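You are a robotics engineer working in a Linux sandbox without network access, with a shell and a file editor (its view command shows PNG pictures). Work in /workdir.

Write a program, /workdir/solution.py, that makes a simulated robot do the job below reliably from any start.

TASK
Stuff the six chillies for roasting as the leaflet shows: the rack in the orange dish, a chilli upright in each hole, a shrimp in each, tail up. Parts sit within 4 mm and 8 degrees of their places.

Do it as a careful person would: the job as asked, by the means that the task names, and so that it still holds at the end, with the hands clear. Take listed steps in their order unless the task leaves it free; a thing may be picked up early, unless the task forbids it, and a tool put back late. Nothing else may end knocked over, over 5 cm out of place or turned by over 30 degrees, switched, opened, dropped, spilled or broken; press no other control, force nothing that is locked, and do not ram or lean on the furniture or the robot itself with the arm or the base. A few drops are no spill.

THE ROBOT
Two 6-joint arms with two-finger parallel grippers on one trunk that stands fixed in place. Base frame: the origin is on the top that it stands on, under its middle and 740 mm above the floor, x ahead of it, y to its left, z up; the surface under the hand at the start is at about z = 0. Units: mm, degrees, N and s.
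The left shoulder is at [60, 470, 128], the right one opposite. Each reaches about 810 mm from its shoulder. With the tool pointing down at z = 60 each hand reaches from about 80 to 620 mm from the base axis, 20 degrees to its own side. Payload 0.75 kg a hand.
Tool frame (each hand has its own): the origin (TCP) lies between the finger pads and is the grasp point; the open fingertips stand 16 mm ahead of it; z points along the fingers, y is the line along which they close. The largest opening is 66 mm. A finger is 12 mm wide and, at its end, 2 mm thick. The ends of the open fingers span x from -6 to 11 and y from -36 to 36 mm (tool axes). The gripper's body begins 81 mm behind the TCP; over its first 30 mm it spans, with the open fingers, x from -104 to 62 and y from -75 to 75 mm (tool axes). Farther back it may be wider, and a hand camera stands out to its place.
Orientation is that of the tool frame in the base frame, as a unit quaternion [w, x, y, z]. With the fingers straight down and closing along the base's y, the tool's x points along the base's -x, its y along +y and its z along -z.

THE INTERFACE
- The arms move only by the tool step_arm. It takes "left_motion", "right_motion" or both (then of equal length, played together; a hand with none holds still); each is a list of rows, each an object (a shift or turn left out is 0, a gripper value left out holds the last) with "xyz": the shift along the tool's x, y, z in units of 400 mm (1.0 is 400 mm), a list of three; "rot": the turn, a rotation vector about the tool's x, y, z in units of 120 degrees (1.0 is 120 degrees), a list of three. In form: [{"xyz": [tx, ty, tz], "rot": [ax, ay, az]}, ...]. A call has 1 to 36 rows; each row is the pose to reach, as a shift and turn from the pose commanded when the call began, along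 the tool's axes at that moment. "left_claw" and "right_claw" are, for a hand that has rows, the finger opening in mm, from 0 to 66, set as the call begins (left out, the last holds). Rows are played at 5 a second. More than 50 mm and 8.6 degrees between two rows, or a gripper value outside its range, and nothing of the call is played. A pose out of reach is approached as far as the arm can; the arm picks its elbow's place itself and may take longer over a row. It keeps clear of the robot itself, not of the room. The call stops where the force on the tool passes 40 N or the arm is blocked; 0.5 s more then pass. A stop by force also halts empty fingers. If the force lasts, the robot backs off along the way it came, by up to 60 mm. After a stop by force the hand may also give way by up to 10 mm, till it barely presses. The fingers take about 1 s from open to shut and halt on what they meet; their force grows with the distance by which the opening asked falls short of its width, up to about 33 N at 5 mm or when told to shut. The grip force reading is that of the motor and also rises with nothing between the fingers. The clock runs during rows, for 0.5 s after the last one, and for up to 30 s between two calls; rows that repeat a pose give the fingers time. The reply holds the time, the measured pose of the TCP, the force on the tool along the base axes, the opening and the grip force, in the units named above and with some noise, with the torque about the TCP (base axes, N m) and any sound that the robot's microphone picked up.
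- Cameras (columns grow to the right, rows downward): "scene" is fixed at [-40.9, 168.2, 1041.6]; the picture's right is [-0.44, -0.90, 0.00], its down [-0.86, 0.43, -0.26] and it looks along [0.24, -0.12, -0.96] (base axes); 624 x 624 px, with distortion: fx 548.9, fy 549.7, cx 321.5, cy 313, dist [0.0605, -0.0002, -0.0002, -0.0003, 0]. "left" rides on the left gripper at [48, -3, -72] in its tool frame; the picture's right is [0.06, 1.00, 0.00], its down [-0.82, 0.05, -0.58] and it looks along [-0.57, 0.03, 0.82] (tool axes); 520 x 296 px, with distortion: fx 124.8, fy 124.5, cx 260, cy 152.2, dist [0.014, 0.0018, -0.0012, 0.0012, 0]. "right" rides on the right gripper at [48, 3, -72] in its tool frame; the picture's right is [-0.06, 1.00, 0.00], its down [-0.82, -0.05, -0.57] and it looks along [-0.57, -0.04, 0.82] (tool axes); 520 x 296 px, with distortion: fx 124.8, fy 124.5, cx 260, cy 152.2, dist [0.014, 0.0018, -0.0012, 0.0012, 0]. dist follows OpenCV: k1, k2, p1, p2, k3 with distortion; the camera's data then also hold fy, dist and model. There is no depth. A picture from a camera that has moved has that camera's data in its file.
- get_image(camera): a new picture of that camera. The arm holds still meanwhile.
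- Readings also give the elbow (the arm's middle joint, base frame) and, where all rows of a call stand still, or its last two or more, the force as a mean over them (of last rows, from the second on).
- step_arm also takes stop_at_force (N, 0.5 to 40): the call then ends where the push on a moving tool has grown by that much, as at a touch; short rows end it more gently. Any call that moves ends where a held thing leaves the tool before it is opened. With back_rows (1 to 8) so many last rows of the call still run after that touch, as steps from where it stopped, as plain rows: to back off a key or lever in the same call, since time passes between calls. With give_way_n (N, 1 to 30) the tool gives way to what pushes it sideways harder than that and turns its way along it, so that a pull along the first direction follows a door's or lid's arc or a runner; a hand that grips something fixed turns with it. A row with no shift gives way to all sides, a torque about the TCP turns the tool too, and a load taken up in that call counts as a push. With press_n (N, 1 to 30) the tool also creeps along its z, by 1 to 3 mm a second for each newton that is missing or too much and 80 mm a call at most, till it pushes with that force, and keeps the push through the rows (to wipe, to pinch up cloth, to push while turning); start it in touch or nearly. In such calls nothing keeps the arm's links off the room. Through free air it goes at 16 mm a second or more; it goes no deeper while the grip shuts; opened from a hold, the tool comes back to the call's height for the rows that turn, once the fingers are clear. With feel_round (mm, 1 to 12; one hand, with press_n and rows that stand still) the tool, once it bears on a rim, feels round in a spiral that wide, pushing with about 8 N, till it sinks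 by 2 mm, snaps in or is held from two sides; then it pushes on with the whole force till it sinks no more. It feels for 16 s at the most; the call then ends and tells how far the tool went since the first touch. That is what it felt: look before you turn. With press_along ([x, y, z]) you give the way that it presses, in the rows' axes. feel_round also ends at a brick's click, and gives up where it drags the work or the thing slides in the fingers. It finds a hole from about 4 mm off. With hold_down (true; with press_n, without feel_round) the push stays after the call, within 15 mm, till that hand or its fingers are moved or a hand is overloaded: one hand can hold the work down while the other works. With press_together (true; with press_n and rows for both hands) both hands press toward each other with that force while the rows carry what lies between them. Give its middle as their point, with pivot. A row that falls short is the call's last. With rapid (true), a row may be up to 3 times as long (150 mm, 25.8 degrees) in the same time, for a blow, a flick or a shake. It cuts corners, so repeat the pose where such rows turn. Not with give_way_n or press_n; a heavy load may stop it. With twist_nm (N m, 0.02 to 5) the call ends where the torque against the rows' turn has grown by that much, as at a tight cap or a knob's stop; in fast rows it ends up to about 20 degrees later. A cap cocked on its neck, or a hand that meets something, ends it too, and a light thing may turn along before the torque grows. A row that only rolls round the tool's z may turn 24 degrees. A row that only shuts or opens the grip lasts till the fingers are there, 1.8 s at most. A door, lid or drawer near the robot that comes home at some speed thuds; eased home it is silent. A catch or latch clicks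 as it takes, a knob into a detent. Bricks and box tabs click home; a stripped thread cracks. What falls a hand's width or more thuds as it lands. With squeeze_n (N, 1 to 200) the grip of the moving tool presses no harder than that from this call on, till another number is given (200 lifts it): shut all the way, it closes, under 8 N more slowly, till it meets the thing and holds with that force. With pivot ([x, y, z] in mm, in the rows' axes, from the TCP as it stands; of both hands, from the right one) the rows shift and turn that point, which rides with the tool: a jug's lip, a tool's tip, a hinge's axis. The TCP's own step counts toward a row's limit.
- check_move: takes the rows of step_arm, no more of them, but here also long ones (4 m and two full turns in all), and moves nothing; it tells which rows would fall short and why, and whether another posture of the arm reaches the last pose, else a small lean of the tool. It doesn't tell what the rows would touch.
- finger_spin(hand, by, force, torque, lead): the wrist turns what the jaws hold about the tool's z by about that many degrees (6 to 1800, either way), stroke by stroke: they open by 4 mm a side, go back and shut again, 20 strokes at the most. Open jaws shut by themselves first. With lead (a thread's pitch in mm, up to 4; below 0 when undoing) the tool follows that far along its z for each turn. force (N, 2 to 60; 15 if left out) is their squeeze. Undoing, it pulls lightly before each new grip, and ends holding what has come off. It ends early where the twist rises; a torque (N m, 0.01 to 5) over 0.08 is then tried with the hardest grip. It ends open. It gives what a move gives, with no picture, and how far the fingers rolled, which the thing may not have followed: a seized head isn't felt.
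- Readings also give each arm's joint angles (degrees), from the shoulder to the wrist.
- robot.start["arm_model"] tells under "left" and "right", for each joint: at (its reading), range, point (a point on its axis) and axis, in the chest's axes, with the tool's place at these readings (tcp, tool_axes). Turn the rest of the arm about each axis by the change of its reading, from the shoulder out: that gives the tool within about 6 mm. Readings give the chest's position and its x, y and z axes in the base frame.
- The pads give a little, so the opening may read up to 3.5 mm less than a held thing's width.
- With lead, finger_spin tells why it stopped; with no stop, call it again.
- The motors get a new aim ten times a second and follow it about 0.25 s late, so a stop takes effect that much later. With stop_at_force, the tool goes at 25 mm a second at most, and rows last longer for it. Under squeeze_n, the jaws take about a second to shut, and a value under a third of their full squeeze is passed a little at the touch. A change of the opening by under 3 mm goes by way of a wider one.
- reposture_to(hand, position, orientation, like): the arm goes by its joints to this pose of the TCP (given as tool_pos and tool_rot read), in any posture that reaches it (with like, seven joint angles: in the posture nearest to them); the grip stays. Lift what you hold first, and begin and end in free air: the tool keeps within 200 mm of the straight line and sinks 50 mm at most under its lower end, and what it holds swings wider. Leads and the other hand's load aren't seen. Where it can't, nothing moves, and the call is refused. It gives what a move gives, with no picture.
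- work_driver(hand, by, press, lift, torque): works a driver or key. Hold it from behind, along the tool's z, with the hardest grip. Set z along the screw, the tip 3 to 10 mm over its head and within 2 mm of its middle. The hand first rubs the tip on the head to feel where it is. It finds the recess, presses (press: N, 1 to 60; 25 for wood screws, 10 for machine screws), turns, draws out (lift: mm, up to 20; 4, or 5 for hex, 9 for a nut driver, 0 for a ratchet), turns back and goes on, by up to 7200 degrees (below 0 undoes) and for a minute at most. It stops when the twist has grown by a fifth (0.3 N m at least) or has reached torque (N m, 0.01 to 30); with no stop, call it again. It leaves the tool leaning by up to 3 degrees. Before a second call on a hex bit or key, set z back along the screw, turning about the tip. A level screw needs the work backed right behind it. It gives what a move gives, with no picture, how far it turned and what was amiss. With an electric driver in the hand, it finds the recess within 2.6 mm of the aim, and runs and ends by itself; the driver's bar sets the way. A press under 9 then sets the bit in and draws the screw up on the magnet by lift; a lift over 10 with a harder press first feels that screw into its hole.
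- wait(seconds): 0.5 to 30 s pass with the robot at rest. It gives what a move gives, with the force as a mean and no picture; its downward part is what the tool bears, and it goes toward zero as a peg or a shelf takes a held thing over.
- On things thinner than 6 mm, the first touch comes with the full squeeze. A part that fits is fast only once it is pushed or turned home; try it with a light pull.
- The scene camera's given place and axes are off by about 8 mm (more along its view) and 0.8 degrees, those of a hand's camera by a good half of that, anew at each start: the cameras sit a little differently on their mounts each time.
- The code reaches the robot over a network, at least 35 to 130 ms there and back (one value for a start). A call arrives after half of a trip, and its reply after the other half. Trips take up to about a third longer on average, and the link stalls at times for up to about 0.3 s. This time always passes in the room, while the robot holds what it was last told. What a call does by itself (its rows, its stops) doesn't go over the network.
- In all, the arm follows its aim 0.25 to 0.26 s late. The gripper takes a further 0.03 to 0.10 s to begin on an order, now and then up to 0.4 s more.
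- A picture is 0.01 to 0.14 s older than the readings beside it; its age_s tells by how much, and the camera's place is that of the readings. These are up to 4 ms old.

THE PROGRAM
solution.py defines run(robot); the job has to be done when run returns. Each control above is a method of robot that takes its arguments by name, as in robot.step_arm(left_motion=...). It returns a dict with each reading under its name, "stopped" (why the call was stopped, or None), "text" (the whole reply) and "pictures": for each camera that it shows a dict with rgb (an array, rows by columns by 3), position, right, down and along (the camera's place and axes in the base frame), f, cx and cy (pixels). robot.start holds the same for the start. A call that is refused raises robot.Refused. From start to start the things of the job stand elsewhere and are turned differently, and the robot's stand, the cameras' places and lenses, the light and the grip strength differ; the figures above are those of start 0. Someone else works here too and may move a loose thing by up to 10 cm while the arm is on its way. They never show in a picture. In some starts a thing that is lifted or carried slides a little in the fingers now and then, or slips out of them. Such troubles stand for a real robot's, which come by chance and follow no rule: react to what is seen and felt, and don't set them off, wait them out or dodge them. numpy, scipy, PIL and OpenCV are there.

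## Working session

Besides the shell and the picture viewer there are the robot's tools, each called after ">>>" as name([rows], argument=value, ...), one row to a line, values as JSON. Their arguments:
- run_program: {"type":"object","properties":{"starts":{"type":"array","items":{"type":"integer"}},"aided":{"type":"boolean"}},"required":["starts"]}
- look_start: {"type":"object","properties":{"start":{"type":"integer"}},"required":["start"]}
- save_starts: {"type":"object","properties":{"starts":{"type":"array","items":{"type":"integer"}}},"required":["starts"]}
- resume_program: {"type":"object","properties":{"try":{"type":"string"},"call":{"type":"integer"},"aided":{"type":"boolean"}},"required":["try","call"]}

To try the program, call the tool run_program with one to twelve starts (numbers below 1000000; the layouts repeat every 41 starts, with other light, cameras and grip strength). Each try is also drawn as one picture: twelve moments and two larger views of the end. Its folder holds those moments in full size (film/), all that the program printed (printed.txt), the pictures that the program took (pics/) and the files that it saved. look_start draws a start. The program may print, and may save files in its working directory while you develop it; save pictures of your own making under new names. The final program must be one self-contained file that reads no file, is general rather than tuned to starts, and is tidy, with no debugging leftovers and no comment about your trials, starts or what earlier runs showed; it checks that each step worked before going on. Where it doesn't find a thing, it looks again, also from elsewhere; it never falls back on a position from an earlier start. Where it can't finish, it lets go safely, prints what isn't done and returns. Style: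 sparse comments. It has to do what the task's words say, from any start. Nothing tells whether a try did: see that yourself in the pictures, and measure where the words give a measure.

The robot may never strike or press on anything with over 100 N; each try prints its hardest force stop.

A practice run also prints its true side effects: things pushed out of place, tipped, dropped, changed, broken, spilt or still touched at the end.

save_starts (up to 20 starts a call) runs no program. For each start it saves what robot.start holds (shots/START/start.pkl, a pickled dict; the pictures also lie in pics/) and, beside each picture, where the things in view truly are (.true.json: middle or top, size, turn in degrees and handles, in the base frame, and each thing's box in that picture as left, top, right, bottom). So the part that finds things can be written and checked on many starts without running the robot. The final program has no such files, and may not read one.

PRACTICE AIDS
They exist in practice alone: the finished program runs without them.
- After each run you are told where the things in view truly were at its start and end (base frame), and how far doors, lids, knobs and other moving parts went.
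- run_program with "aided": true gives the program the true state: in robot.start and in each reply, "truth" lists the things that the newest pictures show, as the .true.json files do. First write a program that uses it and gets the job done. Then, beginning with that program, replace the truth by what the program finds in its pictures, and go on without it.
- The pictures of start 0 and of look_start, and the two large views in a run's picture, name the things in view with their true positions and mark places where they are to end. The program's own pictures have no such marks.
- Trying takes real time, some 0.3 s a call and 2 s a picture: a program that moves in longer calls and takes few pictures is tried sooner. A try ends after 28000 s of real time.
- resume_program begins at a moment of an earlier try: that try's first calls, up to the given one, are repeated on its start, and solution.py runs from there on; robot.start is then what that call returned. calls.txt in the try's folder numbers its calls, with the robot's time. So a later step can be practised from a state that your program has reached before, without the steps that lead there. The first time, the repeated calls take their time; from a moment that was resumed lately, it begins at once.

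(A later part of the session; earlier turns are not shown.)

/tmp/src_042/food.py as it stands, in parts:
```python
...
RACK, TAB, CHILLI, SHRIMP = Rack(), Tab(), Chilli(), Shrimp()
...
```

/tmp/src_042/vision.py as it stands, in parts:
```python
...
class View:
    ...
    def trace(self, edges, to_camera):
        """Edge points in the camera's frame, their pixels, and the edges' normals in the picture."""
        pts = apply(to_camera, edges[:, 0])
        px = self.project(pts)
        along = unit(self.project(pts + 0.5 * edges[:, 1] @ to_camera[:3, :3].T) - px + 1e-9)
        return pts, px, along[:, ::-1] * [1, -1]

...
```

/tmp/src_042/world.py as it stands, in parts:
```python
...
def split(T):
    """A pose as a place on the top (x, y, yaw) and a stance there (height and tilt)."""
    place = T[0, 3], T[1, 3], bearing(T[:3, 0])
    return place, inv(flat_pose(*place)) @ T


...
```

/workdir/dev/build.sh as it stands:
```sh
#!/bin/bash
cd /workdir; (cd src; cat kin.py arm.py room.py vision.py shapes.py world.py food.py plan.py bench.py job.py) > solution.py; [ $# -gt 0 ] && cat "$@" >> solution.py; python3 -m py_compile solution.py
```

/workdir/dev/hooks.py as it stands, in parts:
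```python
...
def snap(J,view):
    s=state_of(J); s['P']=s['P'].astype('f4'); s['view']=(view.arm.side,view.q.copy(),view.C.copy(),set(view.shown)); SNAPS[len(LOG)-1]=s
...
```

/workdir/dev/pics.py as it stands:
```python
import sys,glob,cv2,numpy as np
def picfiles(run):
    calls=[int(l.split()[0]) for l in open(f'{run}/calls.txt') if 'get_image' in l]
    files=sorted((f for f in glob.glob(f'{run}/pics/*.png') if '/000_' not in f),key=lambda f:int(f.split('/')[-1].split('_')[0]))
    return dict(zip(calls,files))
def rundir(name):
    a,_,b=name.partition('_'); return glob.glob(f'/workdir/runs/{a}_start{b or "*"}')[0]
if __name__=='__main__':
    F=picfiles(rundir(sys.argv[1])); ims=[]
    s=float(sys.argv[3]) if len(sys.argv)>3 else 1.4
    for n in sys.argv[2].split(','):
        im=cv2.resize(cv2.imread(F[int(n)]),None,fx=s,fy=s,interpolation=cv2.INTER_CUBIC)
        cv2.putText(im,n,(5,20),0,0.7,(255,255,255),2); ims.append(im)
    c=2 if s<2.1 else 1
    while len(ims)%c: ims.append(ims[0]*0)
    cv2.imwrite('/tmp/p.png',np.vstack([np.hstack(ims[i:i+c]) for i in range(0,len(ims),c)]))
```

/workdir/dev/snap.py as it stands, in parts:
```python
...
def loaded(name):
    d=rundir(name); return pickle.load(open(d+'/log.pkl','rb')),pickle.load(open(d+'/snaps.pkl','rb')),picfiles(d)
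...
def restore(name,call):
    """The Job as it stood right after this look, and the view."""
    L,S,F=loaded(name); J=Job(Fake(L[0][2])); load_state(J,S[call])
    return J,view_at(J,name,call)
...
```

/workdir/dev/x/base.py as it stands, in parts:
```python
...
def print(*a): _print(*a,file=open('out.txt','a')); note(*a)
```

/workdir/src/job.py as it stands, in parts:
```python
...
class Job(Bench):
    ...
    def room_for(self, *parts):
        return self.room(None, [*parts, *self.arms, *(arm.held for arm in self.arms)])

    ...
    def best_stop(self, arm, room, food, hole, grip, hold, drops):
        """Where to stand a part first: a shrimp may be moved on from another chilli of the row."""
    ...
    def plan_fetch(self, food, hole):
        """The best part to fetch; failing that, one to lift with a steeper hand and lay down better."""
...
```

```bash
cd /workdir; export OMP_NUM_THREADS=1; cat dev/snap.py | head -40; cat > dev/s10.py <<'EOF'
exec(open('/workdir/dev/snap.py').read())
import re
for name in sys.argv[1:]:
    o=[]
    for l in open(rundir(name)+'/trace.txt'):
        w=l.split()
        if len(w)>4 and w[2]=='fetch' and w[3]=='chilli':
            J,_=restore(name,max(k for k in loaded(name)[1] if k<=int(w[0]))); h=int(w[4])
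            for p in J.parts:
                if p.kind is CHILLI and p.hole is None and any(a.held is p for a in J.arms): break
            try:
                pl=J.plan_fetch(CHILLI,h); s=J.best_stop(pl.arm,J.room_for(),CHILLI,h,pl.grip,pl.how,pl.how.drops)
                o.append(f'{h}{pl.arm.side[0]} {pl.score:.0f}/{s.score:.0f}@{s.spin}'+'*'*bool(s.spin%36)+'w'*bool(pl.how.aside))
            except Setback as e: o.append('--')
    print(name,' | '.join(o))
EOF
(timeout 100 python dev/s10.py 042_71 042_72 042_73 042_74 042_75 & timeout 100 python dev/s10.py 042_76 042_77 042_78 042_79 042_80; wait) 2>&1 | tail -14
```

```text
import os; os.environ['PARTS']='kin arm room vision shapes world food plan bench job'
exec(open('/workdir/dev/lib2.py').read()); cv2.setNumThreads(1)
from pics import picfiles,rundir
from functools import lru_cache
@lru_cache(4)
def loaded(name):
    d=rundir(name); return pickle.load(open(d+'/log.pkl','rb')),pickle.load(open(d+'/snaps.pkl','rb')),picfiles(d)
_h=open('/workdir/dev/hooks.py').read(); exec(_h[_h.index('def load_state'):_h.index('def snap(')])
def restore(name,call):
    """The Job as it stood right after this look, and the view."""
    L,S,F=loaded(name); J=Job(Fake(L[0][2])); load_state(J,S[call])
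    return J,view_at(J,name,call)
def view_at(J,name,call):
    L,S,F=loaded(name); side,q,C,shown=S[call]['view']; arm=next(a for a in J.arms if a.side==side)
    keep=arm.q,arm.opening; arm.q,arm.opening=S[call]['arms'][J.arms.index(arm)][:2]
    v=View(arm,dict(L[call][2]['pictures'][side],rgb=cv2.imread(F[call])[...,::-1])); v.C,v.shown=C,shown; arm.q,arm.opening=keep
    J.views[arm]=v
    return v
def overlay(view,kind,T,s=3,col=(255,0,0),im=None):
    im=big(view,s) if im is None else im
    e,_=kind.outline(apply(inv(T),view.C[:3,3])); return dots(im,view.pixels(apply(T,e[:,0])),s,col)
042_76 2l -0/0@252 | 1l -0/0@252 | 0l -1/-1@180 | 5l -1/-0@144 | 4l -1/-0@144 | 3l -1/0@180
042_77 2l -0/0@252 | 1l -0/0@252 | 0l -0/0@180 | 5l -0/0@180 | 4l -1/0@180 | 3l -43/0@252w
042_78 2l -0/0@252 | 1l -0/0@252 | 0l -1/-0@180 | 5l -1/0@180 | 4l -5/0@180 | 3l -43/0@252w
042_79 2l -0/0@252 | 1l -0/0@252 | 0l -0/0@288 | 5l -0/0@180 | 4l -1/0@180 | 3l -11/0@180
042_80 2l -0/0@324 | 1l -0/0@324 | 0l -0/0@180 | 5l -0/0@144 | 4l -0/0@144 | 3l -2/-1@180
042_71 2l -0/0@288 | 1l -0/0@252 | 0l -0/0@288 | 5l -0/0@108 | 4l -0/0@108 | 3l -3/-1@252
042_72 2l -0/0@252 | 1l -2/-1@180 | 0l -4/-3@108 | 5r -6/0@108 | 4r -1/-0@144 | 3l -85/-inf@351* | 3l -85/-inf@351*
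042_73 2l -0/0@324 | 1l -0/0@324 | 0l -0/0@180 | 5l -1/0@180 | 4l -1/0@144 | 3l -1/0@180
042_74 2l -0/0@324 | 1l -0/0@324 | 0l -0/0@180 | 5l -0/0@144 | 4l -1/0@180 | 3l -1/0@180
042_75 2l -0/0@252 | 1l -0/0@252 | 0l -0/0@180 | 5l -1/-0@144 | 4l -0/0@180 | 3l -0/0@180
```

```bash
cd /workdir; cp -r src /tmp/src_043; dev/build.sh; cp solution.py /tmp/solution_043.py; grep -c "" solution.py; grep -n "dev hooks\|pickle\|open(" solution.py; tail -8 solution.py
```

```text
2449
1712:    def is_open(self, food, hole):
1981:                if self.is_open(food, other) and not self.is_crooked(self.standing(CHILLI, other)):
2123:            if self.is_open(part.kind, hole):
2297:            if self.count(food) < 6 and self.is_open(food, hole):
2347:        amiss = [(CHILLI, hole) for hole in range(6) if self.is_open(CHILLI, hole) or self.is_crooked(self.standing(CHILLI, hole))]


def run(robot):
    job = Job(robot)
    left = job.work()
    for arm in job.arms:
        job.persist(job.park, arm, tries=2)
    print("Not done: " + "; ".join(left) + "." if left else "All six chillies are stuffed.")
```

>>> run_program(starts=[40,83,86,89,92,95,98,101,104,107], aided=false)

```text
start 40: the program ran to its end; ended at 1680 s after 973 calls; force stops 0; side effects: none; picture: runs/043_start40/film.png
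truly, at the start (base frame, mm): roasting dish middle [217.0, 9.0, 13.0], turned 14.0 degrees; chilli rack middle [422.0, 10.0, 35.0], turned -89.0 degrees; hollow chilli middle [181.0, 368.0, 21.0], turned -154.0 degrees; whole shrimp middle [173.0, -227.0, 16.0], turned -163.0 degrees; hollow chilli middle [168.0, 253.0, 21.0], turned -168.0 degrees; whole shrimp middle [192.0, -341.0, 16.0], turned -177.0 degrees; hollow chilli middle [254.0, 360.0, 21.0], turned -171.0 degrees; whole shrimp middle [246.0, -214.0, 16.0], turned -180.0 degrees; hollow chilli middle [241.0, 245.0, 21.0], turned -157.0 degrees; whole shrimp middle [265.0, -329.0, 16.0], turned -166.0 degrees; hollow chilli middle [328.0, 352.0, 21.0], turned -155.0 degrees; whole shrimp middle [319.0, -202.0, 16.0], turned -164.0 degrees; hollow chilli middle [315.0, 236.0, 21.0], turned -166.0 degrees; whole shrimp middle [338.0, -317.0, 16.0], turned -175.0 degrees; chilli board middle [248.0, 302.0, 4.0], turned -97.0 degrees; shrimp board middle [256.0, -272.0, 4.0], turned -81.0 degrees
truly, at the end (base frame, mm): roasting dish middle [217.0, 9.0, 13.0], turned 14.0 degrees; chilli rack middle [216.0, 10.0, 39.0], turned -166.0 degrees; hollow chilli middle [222.0, -19.0, 40.0], turned -130.0 degrees; whole shrimp middle [171.0, -47.0, 72.0], turned -76.0 degrees; hollow chilli middle [167.0, -31.0, 40.0], turned -166.0 degrees; whole shrimp middle [151.0, 40.0, 72.0], turned 103.0 degrees; hollow chilli middle [278.0, -5.0, 40.0], turned -166.0 degrees; whole shrimp middle [259.0, 67.0, 72.0], turned 104.0 degrees; hollow chilli middle [264.0, 51.0, 40.0], turned -22.0 degrees; whole shrimp middle [282.0, -23.0, 71.0], turned -77.0 degrees; hollow chilli middle [154.0, 24.0, 40.0], turned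 -130.0 degrees; whole shrimp middle [206.0, 54.0, 72.0], turned 104.0 degrees; hollow chilli middle [209.0, 37.0, 40.0], turned -130.0 degrees; whole shrimp middle [225.0, -37.0, 71.0], turned -76.0 degrees; chilli board middle [248.0, 302.0, 4.0], turned -97.0 degrees; shrimp board middle [267.0, -266.0, 4.0], turned -82.0 degrees
All six chillies are stuffed.

start 83: the program ran to its end; ended at 1376 s after 778 calls; force stops 0; side effects: none; picture: runs/043_start83/film.png
truly, at the start (base frame, mm): roasting dish middle [212.0, 68.0, 13.0], turned 67.0 degrees; chilli rack middle [395.0, 74.0, 35.0], turned -91.0 degrees; hollow chilli middle [257.0, 452.0, 21.0], turned -160.0 degrees; whole shrimp middle [171.0, -213.0, 16.0], turned -163.0 degrees; hollow chilli middle [231.0, 339.0, 21.0], turned -174.0 degrees; whole shrimp middle [189.0, -328.0, 16.0], turned -177.0 degrees; hollow chilli middle [329.0, 435.0, 21.0], turned -177.0 degrees; whole shrimp middle [244.0, -202.0, 16.0], turned -180.0 degrees; hollow chilli middle [303.0, 322.0, 21.0], turned -163.0 degrees; whole shrimp middle [262.0, -316.0, 16.0], turned -166.0 degrees; hollow chilli middle [401.0, 418.0, 21.0], turned -161.0 degrees; whole shrimp middle [317.0, -190.0, 16.0], turned -164.0 degrees; hollow chilli middle [375.0, 305.0, 21.0], turned -172.0 degrees; whole shrimp middle [335.0, -305.0, 16.0], turned -175.0 degrees; chilli leaflet middle [575.0, 70.0, 133.0], turned -90.0 degrees; shrimp board middle [253.0, -259.0, 4.0], turned -81.0 degrees
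truly, at the end (base frame, mm): roasting dish middle [212.0, 68.0, 13.0], turned 67.0 degrees; chilli rack middle [211.0, 68.0, 39.0], turned -114.0 degrees; hollow chilli middle [162.0, 28.0, 40.0], turned -114.0 degrees; whole shrimp middle [231.0, -5.0, 71.0], turned -24.0 degrees; hollow chilli middle [215.0, 4.0, 40.0], turned 174.0 degrees; whole shrimp middle [147.0, 35.0, 72.0], turned 153.0 degrees; hollow chilli middle [260.0, 109.0, 40.0], turned -114.0 degrees; whole shrimp middle [170.0, 84.0, 72.0], turned 157.0 degrees; hollow chilli middle [237.0, 57.0, 40.0], turned -150.0 degrees; whole shrimp middle [251.0, 49.0, 72.0], turned -23.0 degrees; hollow chilli middle [185.0, 80.0, 40.0], turned -42.0 degrees; whole shrimp middle [193.0, 139.0, 72.0], turned 156.0 degrees; hollow chilli middle [208.0, 132.0, 40.0], turned -42.0 degrees; whole shrimp middle [276.0, 105.0, 72.0], turned -21.0 degrees; chilli board middle [316.0, 378.0, 4.0], turned -103.0 degrees; shrimp board middle [259.0, -251.0, 4.0], turned -82.0 degrees
Setback: the right arm doesn't reach.
All six chillies are stuffed.

start 86: the program ran to its end; ended at 1931 s after 1069 calls; force stops 0; side effects: none; picture: runs/043_start86/film.png
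truly, at the start (base frame, mm): roasting dish middle [262.0, 23.0, 13.0], turned -102.0 degrees; chilli rack middle [429.0, 18.0, 35.0], turned -88.0 degrees; hollow chilli middle [207.0, 366.0, 21.0], turned -129.0 degrees; whole shrimp middle [254.0, -266.0, 16.0], turned -163.0 degrees; hollow chilli middle [243.0, 255.0, 21.0], turned -143.0 degrees; whole shrimp middle [271.0, -380.0, 16.0], turned -177.0 degrees; hollow chilli middle [277.0, 389.0, 21.0], turned -146.0 degrees; whole shrimp middle [327.0, -255.0, 16.0], turned 180.0 degrees; hollow chilli middle [313.0, 278.0, 21.0], turned -132.0 degrees; whole shrimp middle [344.0, -369.0, 16.0], turned -166.0 degrees; hollow chilli middle [347.0, 412.0, 21.0], turned -130.0 degrees; whole shrimp middle [400.0, -243.0, 16.0], turned -164.0 degrees; hollow chilli middle [383.0, 301.0, 21.0], turned -141.0 degrees; whole shrimp middle [417.0, -358.0, 16.0], turned -175.0 degrees; chilli board middle [295.0, 333.0, 4.0], turned -72.0 degrees; shrimp board middle [335.0, -312.0, 4.0], turned -81.0 degrees
truly, at the end (base frame, mm): roasting dish middle [262.0, 23.0, 13.0], turned -102.0 degrees; chilli rack middle [262.0, 22.0, 39.0], turned -102.0 degrees; hollow chilli middle [290.0, 16.0, 40.0], turned -138.0 degrees; whole shrimp middle [227.0, 90.0, 69.0], turned 167.0 degrees; hollow chilli middle [246.0, 84.0, 40.0], turned -30.0 degrees; whole shrimp middle [319.0, 69.0, 72.0], turned -12.0 degrees; hollow chilli middle [278.0, -39.0, 40.0], turned -138.0 degrees; whole shrimp middle [293.0, -43.0, 72.0], turned -12.0 degrees; hollow chilli middle [235.0, 28.0, 40.0], turned -30.0 degrees; whole shrimp middle [305.0, 14.0, 72.0], turned -13.0 degrees; hollow chilli middle [222.0, -27.0, 40.0],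 turned -66.0 degrees; whole shrimp middle [207.0, -22.0, 72.0], turned 167.0 degrees; hollow chilli middle [302.0, 72.0, 40.0], turned 42.0 degrees; whole shrimp middle [220.0, 32.0, 72.0], turned 168.0 degrees; chilli board middle [295.0, 334.0, 4.0], turned -72.0 degrees; shrimp board middle [344.0, -308.0, 4.0], turned -82.0 degrees
All six chillies are stuffed.

start 89: the program ran to its end; ended at 3604 s after 1978 calls; force stops 0; side effects: none; picture: runs/043_start89/film.png
truly, at the start (base frame, mm): roasting dish middle [302.0, -41.0, 13.0], turned 91.0 degrees; chilli rack middle [450.0, -40.0, 35.0], turned -88.0 degrees; hollow chilli middle [278.0, 335.0, 21.0], turned -143.0 degrees; whole shrimp middle [284.0, -273.0, 16.0], turned 175.0 degrees; hollow chilli middle [288.0, 219.0, 21.0], turned -157.0 degrees; whole shrimp middle [258.0, -386.0, 16.0], turned 161.0 degrees; hollow chilli middle [352.0, 341.0, 21.0], turned -160.0 degrees; whole shrimp middle [356.0, -289.0, 16.0], turned 158.0 degrees; hollow chilli middle [361.0, 225.0, 21.0], turned -146.0 degrees; whole shrimp middle [330.0, -403.0, 16.0], turned 172.0 degrees; hollow chilli middle [426.0, 347.0, 21.0], turned -144.0 degrees; whole shrimp middle [428.0, -306.0, 16.0], turned 174.0 degrees; hollow chilli middle [435.0, 231.0, 21.0], turned -155.0 degrees; whole shrimp middle [403.0, -419.0, 16.0], turned 163.0 degrees; chilli board middle [357.0, 283.0, 4.0], turned -85.0 degrees; shrimp board middle [343.0, -346.0, 4.0], turned -103.0 degrees
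truly, at the end (base frame, mm): roasting dish middle [302.0, -42.0, 13.0], turned 91.0 degrees; chilli rack middle [303.0, -42.0, 39.0], turned -90.0 degrees; hollow chilli middle [273.0, 16.0, 40.0], turned -18.0 degrees; whole shrimp middle [347.0, -98.0, 72.0], turned 1.0 degrees; hollow chilli middle [274.0, -42.0, 40.0], turned -18.0 degrees; whole shrimp middle [347.0, -41.0, 72.0], turned 0.0 degrees; hollow chilli middle [331.0, -99.0, 40.0], turned -54.0 degrees; whole shrimp middle [258.0, -98.0, 72.0], turned 179.0 degrees; hollow chilli middle [275.0, -99.0, 40.0], turned -54.0 degrees; whole shrimp middle [256.0, -40.0, 72.0], turned 179.0 degrees; hollow chilli middle [331.0, 15.0, 40.0], turned -126.0 degrees; whole shrimp middle [255.0, 19.0, 71.0], turned 178.0 degrees; hollow chilli middle [331.0, -42.0, 40.0], turned -126.0 degrees; whole shrimp middle [347.0, 16.0, 72.0], turned 1.0 degrees; shrimp board middle [350.0, -348.0, 4.0], turned -104.0 degrees; chilli board middle [357.0, 283.0, 4.0], turned -85.0 degrees
Setback: a chilli isn't where it was.
Setback: the shrimp left the fingers.
Not done: the shrimp of hole 4 doesn't stand firm, and is 4 mm from its place.

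start 92: the program ran to its end; ended at 1202 s after 664 calls; force stops 0; side effects: none; picture: runs/043_start92/film.png
truly, at the start (base frame, mm): roasting dish middle [178.0, -76.0, 13.0], turned -98.0 degrees; chilli rack middle [390.0, -95.0, 35.0], turned -94.0 degrees; hollow chilli middle [155.0, 263.0, 21.0], turned -134.0 degrees; whole shrimp middle [212.0, -384.0, 16.0], turned -150.0 degrees; hollow chilli middle [183.0, 150.0, 21.0], turned -148.0 degrees; whole shrimp middle [256.0, -491.0, 16.0], turned -164.0 degrees; hollow chilli middle [227.0, 280.0, 21.0], turned -151.0 degrees; whole shrimp middle [281.0, -356.0, 16.0], turned -167.0 degrees; hollow chilli middle [255.0, 168.0, 21.0], turned -137.0 degrees; whole shrimp middle [324.0, -464.0, 16.0], turned -153.0 degrees; hollow chilli middle [299.0, 298.0, 21.0], turned -135.0 degrees; whole shrimp middle [350.0, -328.0, 16.0], turned -151.0 degrees; hollow chilli middle [327.0, 185.0, 21.0], turned -146.0 degrees; whole shrimp middle [393.0, -436.0, 16.0], turned -162.0 degrees; shrimp board middle [303.0, -410.0, 4.0], turned -68.0 degrees; chilli board middle [241.0, 224.0, 4.0], turned -76.0 degrees
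truly, at the end (base frame, mm): roasting dish middle [178.0, -76.0, 13.0], turned -98.0 degrees; chilli rack middle [180.0, -77.0, 39.0], turned -99.0 degrees; hollow chilli middle [208.0, -81.0, 40.0], turned -135.0 degrees; whole shrimp middle [214.0, -141.0, 72.0], turned -11.0 degrees; hollow chilli middle [143.0, -129.0, 40.0], turned -27.0 degrees; whole shrimp middle [233.0, -27.0, 72.0], turned -8.0 degrees; hollow chilli middle [199.0, -138.0, 40.0], turned -135.0 degrees; whole shrimp middle [224.0, -83.0, 72.0], turned -9.0 degrees; hollow chilli middle [217.0, -25.0, 40.0], turned 153.0 degrees; whole shrimp middle [145.0, -14.0, 72.0], turned 172.0 degrees; hollow chilli middle [161.0, -17.0, 40.0], turned -171.0 degrees; whole shrimp middle [126.0, -128.0, 72.0], turned 171.0 degrees; hollow chilli middle [152.0, -73.0, 40.0], turned 154.0 degrees; whole shrimp middle [135.0, -71.0, 72.0], turned 172.0 degrees; shrimp board middle [303.0, -410.0, 4.0], turned -68.0 degrees; chilli board middle [241.0, 224.0, 4.0], turned -76.0 degrees
Setback: the rack isn't where it was.
All six chillies are stuffed.

start 95: the program ran to its end; ended at 1194 s after 650 calls; force stops 0; side effects: none; picture: runs/043_start95/film.png
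truly, at the start (base frame, mm): roasting dish middle [188.0, 21.0, 13.0], turned -99.0 degrees; chilli rack middle [359.0, -24.0, 35.0], turned -97.0 degrees; hollow chilli middle [225.0, 369.0, 21.0], turned -128.0 degrees; whole shrimp middle [247.0, -234.0, 16.0], turned 172.0 degrees; hollow chilli middle [264.0, 260.0, 21.0], turned -142.0 degrees; whole shrimp middle [215.0, -345.0, 16.0], turned 158.0 degrees; hollow chilli middle [295.0, 394.0, 21.0], turned -145.0 degrees; whole shrimp middle [318.0, -254.0, 16.0], turned 155.0 degrees; hollow chilli middle [334.0, 284.0, 21.0], turned -131.0 degrees; whole shrimp middle [286.0, -366.0, 16.0], turned 169.0 degrees; hollow chilli middle [364.0, 419.0, 21.0], turned -129.0 degrees; whole shrimp middle [389.0, -275.0, 16.0], turned 171.0 degrees; hollow chilli middle [404.0, 309.0, 21.0], turned -140.0 degrees; whole shrimp middle [357.0, -386.0, 16.0], turned 160.0 degrees; chilli board middle [314.0, 339.0, 4.0], turned -70.0 degrees; chilli leaflet middle [613.0, 128.0, 133.0], turned -89.0 degrees
truly, at the end (base frame, mm): roasting dish middle [188.0, 21.0, 13.0], turned -99.0 degrees; chilli rack middle [188.0, 21.0, 39.0], turned -100.0 degrees; hollow chilli middle [216.0, 17.0, 40.0], turned -136.0 degrees; whole shrimp middle [223.0, -44.0, 72.0], turned -9.0 degrees; hollow chilli middle [207.0, -40.0, 40.0], turned -136.0 degrees; whole shrimp middle [132.0, -26.0, 71.0], turned 171.0 degrees; hollow chilli middle [160.0, 26.0, 40.0], turned -64.0 degrees; whole shrimp middle [144.0, 30.0, 72.0], turned 171.0 degrees; hollow chilli middle [150.0, -29.0, 40.0], turned -64.0 degrees; whole shrimp middle [233.0, 15.0, 72.0], turned -10.0 degrees; hollow chilli middle [170.0, 82.0, 40.0], turned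 -28.0 degrees; whole shrimp middle [153.0, 84.0, 72.0], turned 171.0 degrees; hollow chilli middle [226.0, 73.0, 40.0], turned 152.0 degrees; whole shrimp middle [242.0, 71.0, 72.0], turned -9.0 degrees; chilli board middle [314.0, 339.0, 4.0], turned -70.0 degrees; shrimp board middle [302.0, -309.0, 4.0], turned -106.0 degrees
All six chillies are stuffed.

start 98: the program ran to its end; ended at 3043 s after 1853 calls; force stops 0; side effects: none; picture: runs/043_start98/film.png
truly, at the start (base frame, mm): roasting dish middle [245.0, 36.0, 13.0], turned -94.0 degrees; chilli rack middle [417.0, 46.0, 35.0], turned -80.0 degrees; hollow chilli middle [247.0, 370.0, 21.0], turned -138.0 degrees; whole shrimp middle [170.0, -187.0, 16.0], turned -170.0 degrees; hollow chilli middle [265.0, 255.0, 21.0], turned -152.0 degrees; whole shrimp middle [174.0, -303.0, 16.0], turned 176.0 degrees; hollow chilli middle [320.0, 381.0, 21.0], turned -155.0 degrees; whole shrimp middle [244.0, -185.0, 16.0], turned 173.0 degrees; hollow chilli middle [338.0, 267.0, 21.0], turned -141.0 degrees; whole shrimp middle [248.0, -301.0, 16.0], turned -173.0 degrees; hollow chilli middle [393.0, 393.0, 21.0], turned -139.0 degrees; whole shrimp middle [318.0, -183.0, 16.0], turned -171.0 degrees; hollow chilli middle [411.0, 278.0, 21.0], turned -150.0 degrees; whole shrimp middle [322.0, -299.0, 16.0], turned 178.0 degrees; chilli board middle [329.0, 324.0, 4.0], turned -81.0 degrees; shrimp board middle [246.0, -243.0, 4.0], turned -88.0 degrees
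truly, at the end (base frame, mm): roasting dish middle [245.0, 36.0, 13.0], turned -94.0 degrees; chilli rack middle [246.0, 33.0, 39.0], turned -94.0 degrees; hollow chilli middle [278.0, 88.0, 40.0], turned -166.0 degrees; whole shrimp middle [285.0, -29.0, 72.0], turned -5.0 degrees; hollow chilli middle [217.0, 35.0, 40.0], turned -58.0 degrees; whole shrimp middle [201.0, 35.0, 72.0], turned 178.0 degrees; hollow chilli middle [270.0, -26.0, 40.0], turned -130.0 degrees; whole shrimp middle [205.0, 96.0, 72.0], turned 174.0 degrees; hollow chilli middle [213.0, -21.0, 40.0], turned -58.0 degrees; whole shrimp middle [290.0, 29.0, 72.0], turned -7.0 degrees; hollow chilli middle [221.0, 93.0, 40.0], turned -22.0 degrees; whole shrimp middle [198.0, -19.0, 72.0], turned 175.0 degrees; hollow chilli middle [274.0, 31.0, 40.0], turned -130.0 degrees; whole shrimp middle [295.0, 88.0, 72.0], turned -4.0 degrees; chilli board middle [329.0, 324.0, 4.0], turned -81.0 degrees; shrimp board middle [249.0, -243.0, 4.0], turned -88.0 degrees
Setback: a chilli isn't where it was.
Not done: the shrimp of hole 4 doesn't stand firm, and is 5 mm from its place; the shrimp of hole 6 doesn't stand firm, and is 5 mm from its place.

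start 101: the program ran to its end; ended at 1335 s after 780 calls; force stops 0; side effects: none; picture: runs/043_start101/film.png
truly, at the start (base frame, mm): roasting dish middle [284.0, 31.0, 13.0], turned -96.0 degrees; chilli rack middle [452.0, 16.0, 35.0], turned -89.0 degrees; hollow chilli middle [229.0, 395.0, 21.0], turned -149.0 degrees; whole shrimp middle [176.0, -218.0, 16.0], turned -177.0 degrees; hollow chilli middle [225.0, 279.0, 21.0], turned -163.0 degrees; whole shrimp middle [167.0, -334.0, 16.0], turned 169.0 degrees; hollow chilli middle [303.0, 392.0, 21.0], turned -166.0 degrees; whole shrimp middle [250.0, -224.0, 16.0], turned 166.0 degrees; hollow chilli middle [299.0, 276.0, 21.0], turned -152.0 degrees; whole shrimp middle [240.0, -340.0, 16.0], turned -180.0 degrees; hollow chilli middle [377.0, 389.0, 21.0], turned -150.0 degrees; whole shrimp middle [323.0, -230.0, 16.0], turned -178.0 degrees; hollow chilli middle [373.0, 274.0, 21.0], turned -161.0 degrees; whole shrimp middle [314.0, -345.0, 16.0], turned 171.0 degrees; shrimp board middle [245.0, -282.0, 4.0], turned -95.0 degrees; chilli board middle [301.0, 334.0, 4.0], turned -92.0 degrees
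truly, at the end (base frame, mm): roasting dish middle [284.0, 31.0, 13.0], turned -96.0 degrees; chilli rack middle [285.0, 30.0, 39.0], turned -97.0 degrees; hollow chilli middle [314.0, 26.0, 40.0], turned -133.0 degrees; whole shrimp middle [248.0, 91.0, 72.0], turned 173.0 degrees; hollow chilli middle [307.0, -31.0, 40.0], turned -133.0 degrees; whole shrimp middle [234.0, -21.0, 72.0], turned 173.0 degrees; hollow chilli middle [256.0, 32.0, 40.0], turned -25.0 degrees; whole shrimp middle [238.0, 35.0, 71.0], turned 173.0 degrees; hollow chilli middle [264.0, 90.0, 40.0], turned -25.0 degrees; whole shrimp middle [337.0, 81.0, 72.0], turned -9.0 degrees; hollow chilli middle [250.0, -23.0, 40.0], turned -25.0 degrees; whole shrimp middle [323.0, -34.0, 72.0], turned -7.0 degrees; hollow chilli middle [320.0, 83.0, 40.0], turned 155.0 degrees; whole shrimp middle [330.0, 25.0, 72.0], turned -8.0 degrees; chilli board middle [301.0, 334.0, 4.0], turned -92.0 degrees; shrimp board middle [244.0, -282.0, 4.0], turned -95.0 degrees
All six chillies are stuffed.

start 104: the program ran to its end; ended at 1738 s after 1015 calls; force stops 0; side effects: none; picture: runs/043_start104/film.png
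truly, at the start (base frame, mm): roasting dish middle [234.0, -78.0, 13.0], turned -13.0 degrees; chilli rack middle [441.0, -60.0, 35.0], turned -94.0 degrees; hollow chilli middle [131.0, 260.0, 21.0], turned -134.0 degrees; whole shrimp middle [216.0, -337.0, 16.0], turned -164.0 degrees; hollow chilli middle [158.0, 147.0, 21.0], turned -148.0 degrees; whole shrimp middle [231.0, -452.0, 16.0], turned -178.0 degrees; hollow chilli middle [203.0, 276.0, 21.0], turned -151.0 degrees; whole shrimp middle [289.0, -327.0, 16.0], turned 179.0 degrees; hollow chilli middle [230.0, 163.0, 21.0], turned -137.0 degrees; whole shrimp middle [304.0, -442.0, 16.0], turned -167.0 degrees; hollow chilli middle [275.0, 293.0, 21.0], turned -135.0 degrees; whole shrimp middle [362.0, -317.0, 16.0], turned -165.0 degrees; hollow chilli middle [302.0, 180.0, 21.0], turned -146.0 degrees; whole shrimp middle [378.0, -432.0, 16.0], turned -176.0 degrees; shrimp board middle [297.0, -384.0, 4.0], turned -82.0 degrees; chilli board middle [216.0, 220.0, 4.0], turned -77.0 degrees
truly, at the end (base frame, mm): roasting dish middle [233.0, -78.0, 13.0], turned -13.0 degrees; chilli rack middle [235.0, -78.0, 39.0], turned -13.0 degrees; hollow chilli middle [297.0, -63.0, 40.0], turned -13.0 degrees; whole shrimp middle [170.0, -111.0, 71.0], turned -102.0 degrees; hollow chilli middle [228.0, -106.0, 40.0], turned -13.0 degrees; whole shrimp middle [301.0, -46.0, 72.0], turned 77.0 degrees; hollow chilli middle [241.0, -51.0, 40.0], turned -49.0 degrees; whole shrimp middle [281.0, -135.0, 72.0], turned -101.0 degrees; hollow chilli middle [284.0, -119.0, 40.0], turned -13.0 degrees; whole shrimp middle [245.0, -35.0, 72.0], turned 77.0 degrees; hollow chilli middle [173.0, -94.0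, 40.0], turned -85.0 degrees; whole shrimp middle [222.0, -122.0, 72.0], turned -105.0 degrees; hollow chilli middle [186.0, -37.0, 40.0], turned -121.0 degrees; whole shrimp middle [192.0, -21.0, 71.0], turned 75.0 degrees; shrimp board middle [296.0, -384.0, 4.0], turned -82.0 degrees; chilli board middle [216.0, 220.0, 4.0], turned -77.0 degrees
Setback: the fingers missed the chilli.
Setback: a chilli isn't where it was.
All six chillies are stuffed.

start 107: the program ran to its end; ended at 1762 s after 1028 calls; force stops 0; side effects: none; picture: runs/043_start107/film.png
truly, at the start (base frame, mm): roasting dish middle [279.0, -83.0, 13.0], turned -83.0 degrees; chilli rack middle [445.0, -106.0, 35.0], turned -88.0 degrees; hollow chilli middle [181.0, 296.0, 21.0], turned -145.0 degrees; whole shrimp middle [298.0, -335.0, 16.0], turned -175.0 degrees; hollow chilli middle [186.0, 180.0, 21.0], turned -159.0 degrees; whole shrimp middle [292.0, -451.0, 16.0], turned 171.0 degrees; hollow chilli middle [255.0, 299.0, 21.0], turned -162.0 degrees; whole shrimp middle [372.0, -339.0, 16.0], turned 168.0 degrees; hollow chilli middle [260.0, 183.0, 21.0], turned -148.0 degrees; whole shrimp middle [366.0, -454.0, 16.0], turned -178.0 degrees; hollow chilli middle [329.0, 302.0, 21.0], turned -146.0 degrees; whole shrimp middle [446.0, -342.0, 16.0], turned -176.0 degrees; hollow chilli middle [334.0, 186.0, 21.0], turned -157.0 degrees; whole shrimp middle [440.0, -458.0, 16.0], turned 173.0 degrees; chilli board middle [258.0, 241.0, 4.0], turned -88.0 degrees; shrimp board middle [369.0, -397.0, 4.0], turned -93.0 degrees
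truly, at the end (base frame, mm): roasting dish middle [279.0, -83.0, 13.0], turned -83.0 degrees; chilli rack middle [278.0, -84.0, 39.0], turned -82.0 degrees; hollow chilli middle [314.0, -137.0, 40.0], turned -47.0 degrees; whole shrimp middle [330.0, -136.0, 72.0], turned 7.0 degrees; hollow chilli middle [299.0, -24.0, 40.0], turned -118.0 degrees; whole shrimp middle [315.0, -20.0, 72.0], turned 8.0 degrees; hollow chilli middle [306.0, -80.0, 40.0], turned -47.0 degrees; whole shrimp middle [225.0, -33.0, 71.0], turned -173.0 degrees; hollow chilli middle [242.0, -31.0, 40.0], turned -11.0 degrees; whole shrimp middle [322.0, -79.0, 72.0], turned 7.0 degrees; hollow chilli middle [250.0, -88.0, 40.0], turned -47.0 degrees; whole shrimp middle [233.0, -89.0, 72.0], turned -172.0 degrees; hollow chilli middle [258.0, -144.0, 40.0], turned -47.0 degrees; whole shrimp middle [242.0, -147.0, 72.0], turned -172.0 degrees; shrimp board middle [375.0, -395.0, 4.0], turned -94.0 degrees; chilli board middle [258.0, 241.0, 4.0], turned -88.0 degrees
All six chillies are stuffed.
```

```bash
cd /workdir; ls runs/043_start89 runs/043_start89/pics | head -30; cat > dev/judge.py <<'EOF'
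import numpy as np
E={
40:((217,9,14),(216,10,-166),[(222,-19),(167,-31),(278,-5),(264,51),(154,24),(209,37)],[(171,-47,72,-76),(151,40,72,103),(259,67,72,104),(282,-23,71,-77),(206,54,72,104),(225,-37,71,-76)]),
83:((212,68,67),(211,68,-114),[(162,28),(215,4),(260,109),(237,57),(185,80),(208,132)],[(231,-5,71,-24),(147,35,72,153),(170,84,72,157),(251,49,72,-23),(193,139,72,156),(276,105,72,-21)]),
86:((262,23,-102),(262,22,-102),[(290,16),(246,84),(278,-39),(235,28),(222,-27),(302,72)],[(227,90,69,167),(319,69,72,-12),(293,-43,72,-12),(305,14,72,-13),(207,-22,72,167),(220,32,72,168)]),
89:((302,-42,91),(303,-42,-90),[(273,16),(274,-42),(331,-99),(275,-99),(331,15),(331,-42)],[(347,-98,72,1),(347,-41,72,0),(258,-98,72,179),(256,-40,72,179),(255,19,71,178),(347,16,72,1)]),
92:((178,-76,-98),(180,-77,-99),[(208,-81),(143,-129),(199,-138),(217,-25),(161,-17),(152,-73)],[(214,-141,72,-11),(233,-27,72,-8),(224,-83,72,-9),(145,-14,72,172),(126,-128,72,171),(135,-71,72,172)]),
95:((188,21,-99),(188,21,-100),[(216,17),(207,-40),(160,26),(150,-29),(170,82),(226,73)],[(223,-44,72,-9),(132,-26,71,171),(144,30,72,171),(233,15,72,-10),(153,84,72,171),(242,71,72,-9)]),
98:((245,36,-94),(246,33,-94),[(278,88),(217,35),(270,-26),(213,-21),(221,93),(274,31)],[(285,-29,72,-5),(201,35,72,178),(205,96,72,174),(290,29,72,-7),(198,-19,72,175),(295,88,72,-4)]),
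101:((284,31,-96),(285,30,-97),[(314,26),(307,-31),(256,32),(264,90),(250,-23),(320,83)],[(248,91,72,173),(234,-21,72,173),(238,35,71,173),(337,81,72,-9),(323,-34,72,-7),(330,25,72,-8)]),
104:((233,-78,-13),(235,-78,-13),[(297,-63),(228,-106),(241,-51),(284,-119),(173,-94),(186,-37)],[(170,-111,71,-102),(301,-46,72,77),(281,-135,72,-101),(245,-35,72,77),(222,-122,72,-105),(192,-21,71,75)]),
107:((279,-83,-83),(278,-84,-82),[(314,-137),(299,-24),(306,-80),(242,-31),(250,-88),(258,-144)],[(330,-136,72,7),(315,-20,72,8),(225,-33,71,-173),(322,-79,72,7),(233,-89,72,-172),(242,-147,72,-172)]),
}
def judge(E):
  for k,(dish,rack,C,S) in E.items():
    C=np.array(C,float); c=(C.sum(0)+rack[:2])/7; a=np.radians(rack[2]); X=np.array([np.cos(a),np.sin(a)]); X*=np.sign(-X[1]); Y=np.array([-X[1],X[0]])
    l=np.c_[(C-c)@X,(C-c)@Y]; n=np.c_[np.round(l[:,0]/57)*57,np.sign(l[:,1])*28.3]; da=np.sum(n[:,0]*l[:,1]-n[:,1]*l[:,0])/(np.sum(n**2)+3500)
    X,Y=X+da*Y,Y-da*X; o={}
    for x,y,z,w in S:
        d=np.array([x,y])-c; u,v=d@X,d@Y; s=np.sign(v); col=int(np.round(u/57)); out=abs(v)-47; sd=u-57*col; dz={72:1.7}.get(z,z-70.1)
        spin=(w-np.degrees(np.arctan2(*(s*Y)[::-1]))+180)%360-180; r=np.linalg.norm([out,sd,dz])
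        o[col+1+3*(s<0)]=f'{out:4.1f},{sd:4.1f},z{z} s{spin:2.0f} ={r:.1f}'+('X' if r>4 else ' ')
    print(f'{k:3d} rack {np.linalg.norm(c-dish[:2]):.1f} |',' | '.join(o[h] for h in range(6)))
if __name__=='__main__': judge(E)
EOF
python dev/judge.py; head -5 runs/043_start89/calls.txt
```

```text
runs/043_start89:
calls.txt
film
film.png
pics
printed.txt
solution.py

runs/043_start89/pics:
000_left.json
000_left.png
000_right.json
000_right.png
000_scene.json
000_scene.png
003_right.json
003_right.png
006_right.json
006_right.png
009_right.json
009_right.png
011_right.json
011_right.png
014_right.json
014_right.png
016_right.json
016_right.png
019_right.json
019_right.png
021_right.json
 40 rack 1.4 |  0.2, 0.2,z71 s-1 =0.9  |  0.5, 1.9,z71 s 0 =2.1  | -2.5,-0.3,z72 s 0 =3.0  | -1.3, 1.4,z72 s 0 =2.6  | -1.5,-1.0,z72 s 0 =2.5  | -2.2,-1.2,z72 s-1 =3.1 
 83 rack 0.9 | -2.4,-2.7,z72 s 3 =4.0  | -2.8, 1.6,z72 s 1 =3.6  |  0.7, 2.1,z71 s-0 =2.4  | -1.9,-0.4,z72 s-0 =2.6  | -3.0, 2.2,z72 s 1 =4.1X | -1.7,-0.7,z72 s-3 =2.5 
 86 rack 0.7 | -1.3,-0.6,z72 s 0 =2.2  | -3.4,-0.9,z72 s-1 =3.9  | -3.1, 0.3,z72 s 0 =3.5  |  1.6,-1.8,z69 s-1 =2.7  | -3.8,-0.6,z72 s 0 =4.2X | -2.4,-2.1,z72 s-1 =3.6 
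 89 rack 0.6 | -2.3,-0.7,z72 s 1 =3.0  | -2.6,-0.7,z72 s-0 =3.2  | -2.8,-0.7,z72 s 1 =3.3  |  0.3,-4.0,z71 s-2 =4.2X | -0.4,-2.0,z72 s-1 =2.7  | -2.2,-1.0,z72 s-1 =3.0 
 92 rack 2.3 | -2.4,-0.8,z72 s 1 =3.1  | -2.6,-1.0,z72 s-0 =3.3  | -3.5, 0.8,z72 s-2 =4.0  | -2.6, 0.1,z72 s 1 =3.1  | -1.6, 0.9,z72 s 1 =2.5  | -1.6, 1.6,z72 s-0 =2.8 
 95 rack 0.5 | -2.4,-1.1,z72 s 1 =3.2  | -1.7,-1.4,z72 s-0 =2.8  | -1.4, 1.5,z72 s 1 =2.7  | -1.7, 1.4,z72 s 1 =2.7  | -2.0,-0.9,z72 s 1 =2.8  |  0.2,-0.7,z71 s 1 =1.1 
 98 rack 2.8 | -1.7,-1.2,z72 s 0 =2.7  | -2.4, 1.0,z72 s-3 =3.1  | -3.2, 2.3,z72 s-1 =4.2X | -2.0,-2.6,z72 s-2 =3.7  | -2.4, 1.5,z72 s 2 =3.3  | -3.4,-1.4,z72 s-1 =4.0X
101 rack 1.8 | -1.7,-0.3,z72 s-2 =2.4  | -1.9,-0.8,z72 s-1 =2.7  | -1.8, 1.6,z72 s-0 =2.9  | -2.8, 0.5,z72 s-0 =3.3  |  0.5, 0.2,z71 s-0 =1.0  | -2.3,-0.7,z72 s-0 =2.9 
104 rack 1.9 | -0.8, 2.4,z71 s-2 =2.7  | -2.5, 0.2,z72 s-0 =3.1  | -0.7, 0.2,z72 s-0 =1.8  | -0.6, 1.1,z71 s 1 =1.6  | -1.5,-2.7,z72 s-2 =3.5  | -2.1, 0.7,z72 s 2 =2.8 
107 rack 1.3 | -1.8,-1.4,z72 s 0 =2.9  | -2.9, 1.0,z72 s-1 =3.5  | -2.6, 1.5,z72 s-1 =3.5  | -1.2,-0.7,z71 s-1 =1.7  | -1.6,-1.1,z72 s 0 =2.6  | -2.7, 0.5,z72 s 0 =3.2 
1 3.2 s step_arm
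2 5.0 s step_arm
3 5.0 s get_image
4 8.2 s step_arm
5 8.3 s get_image
```

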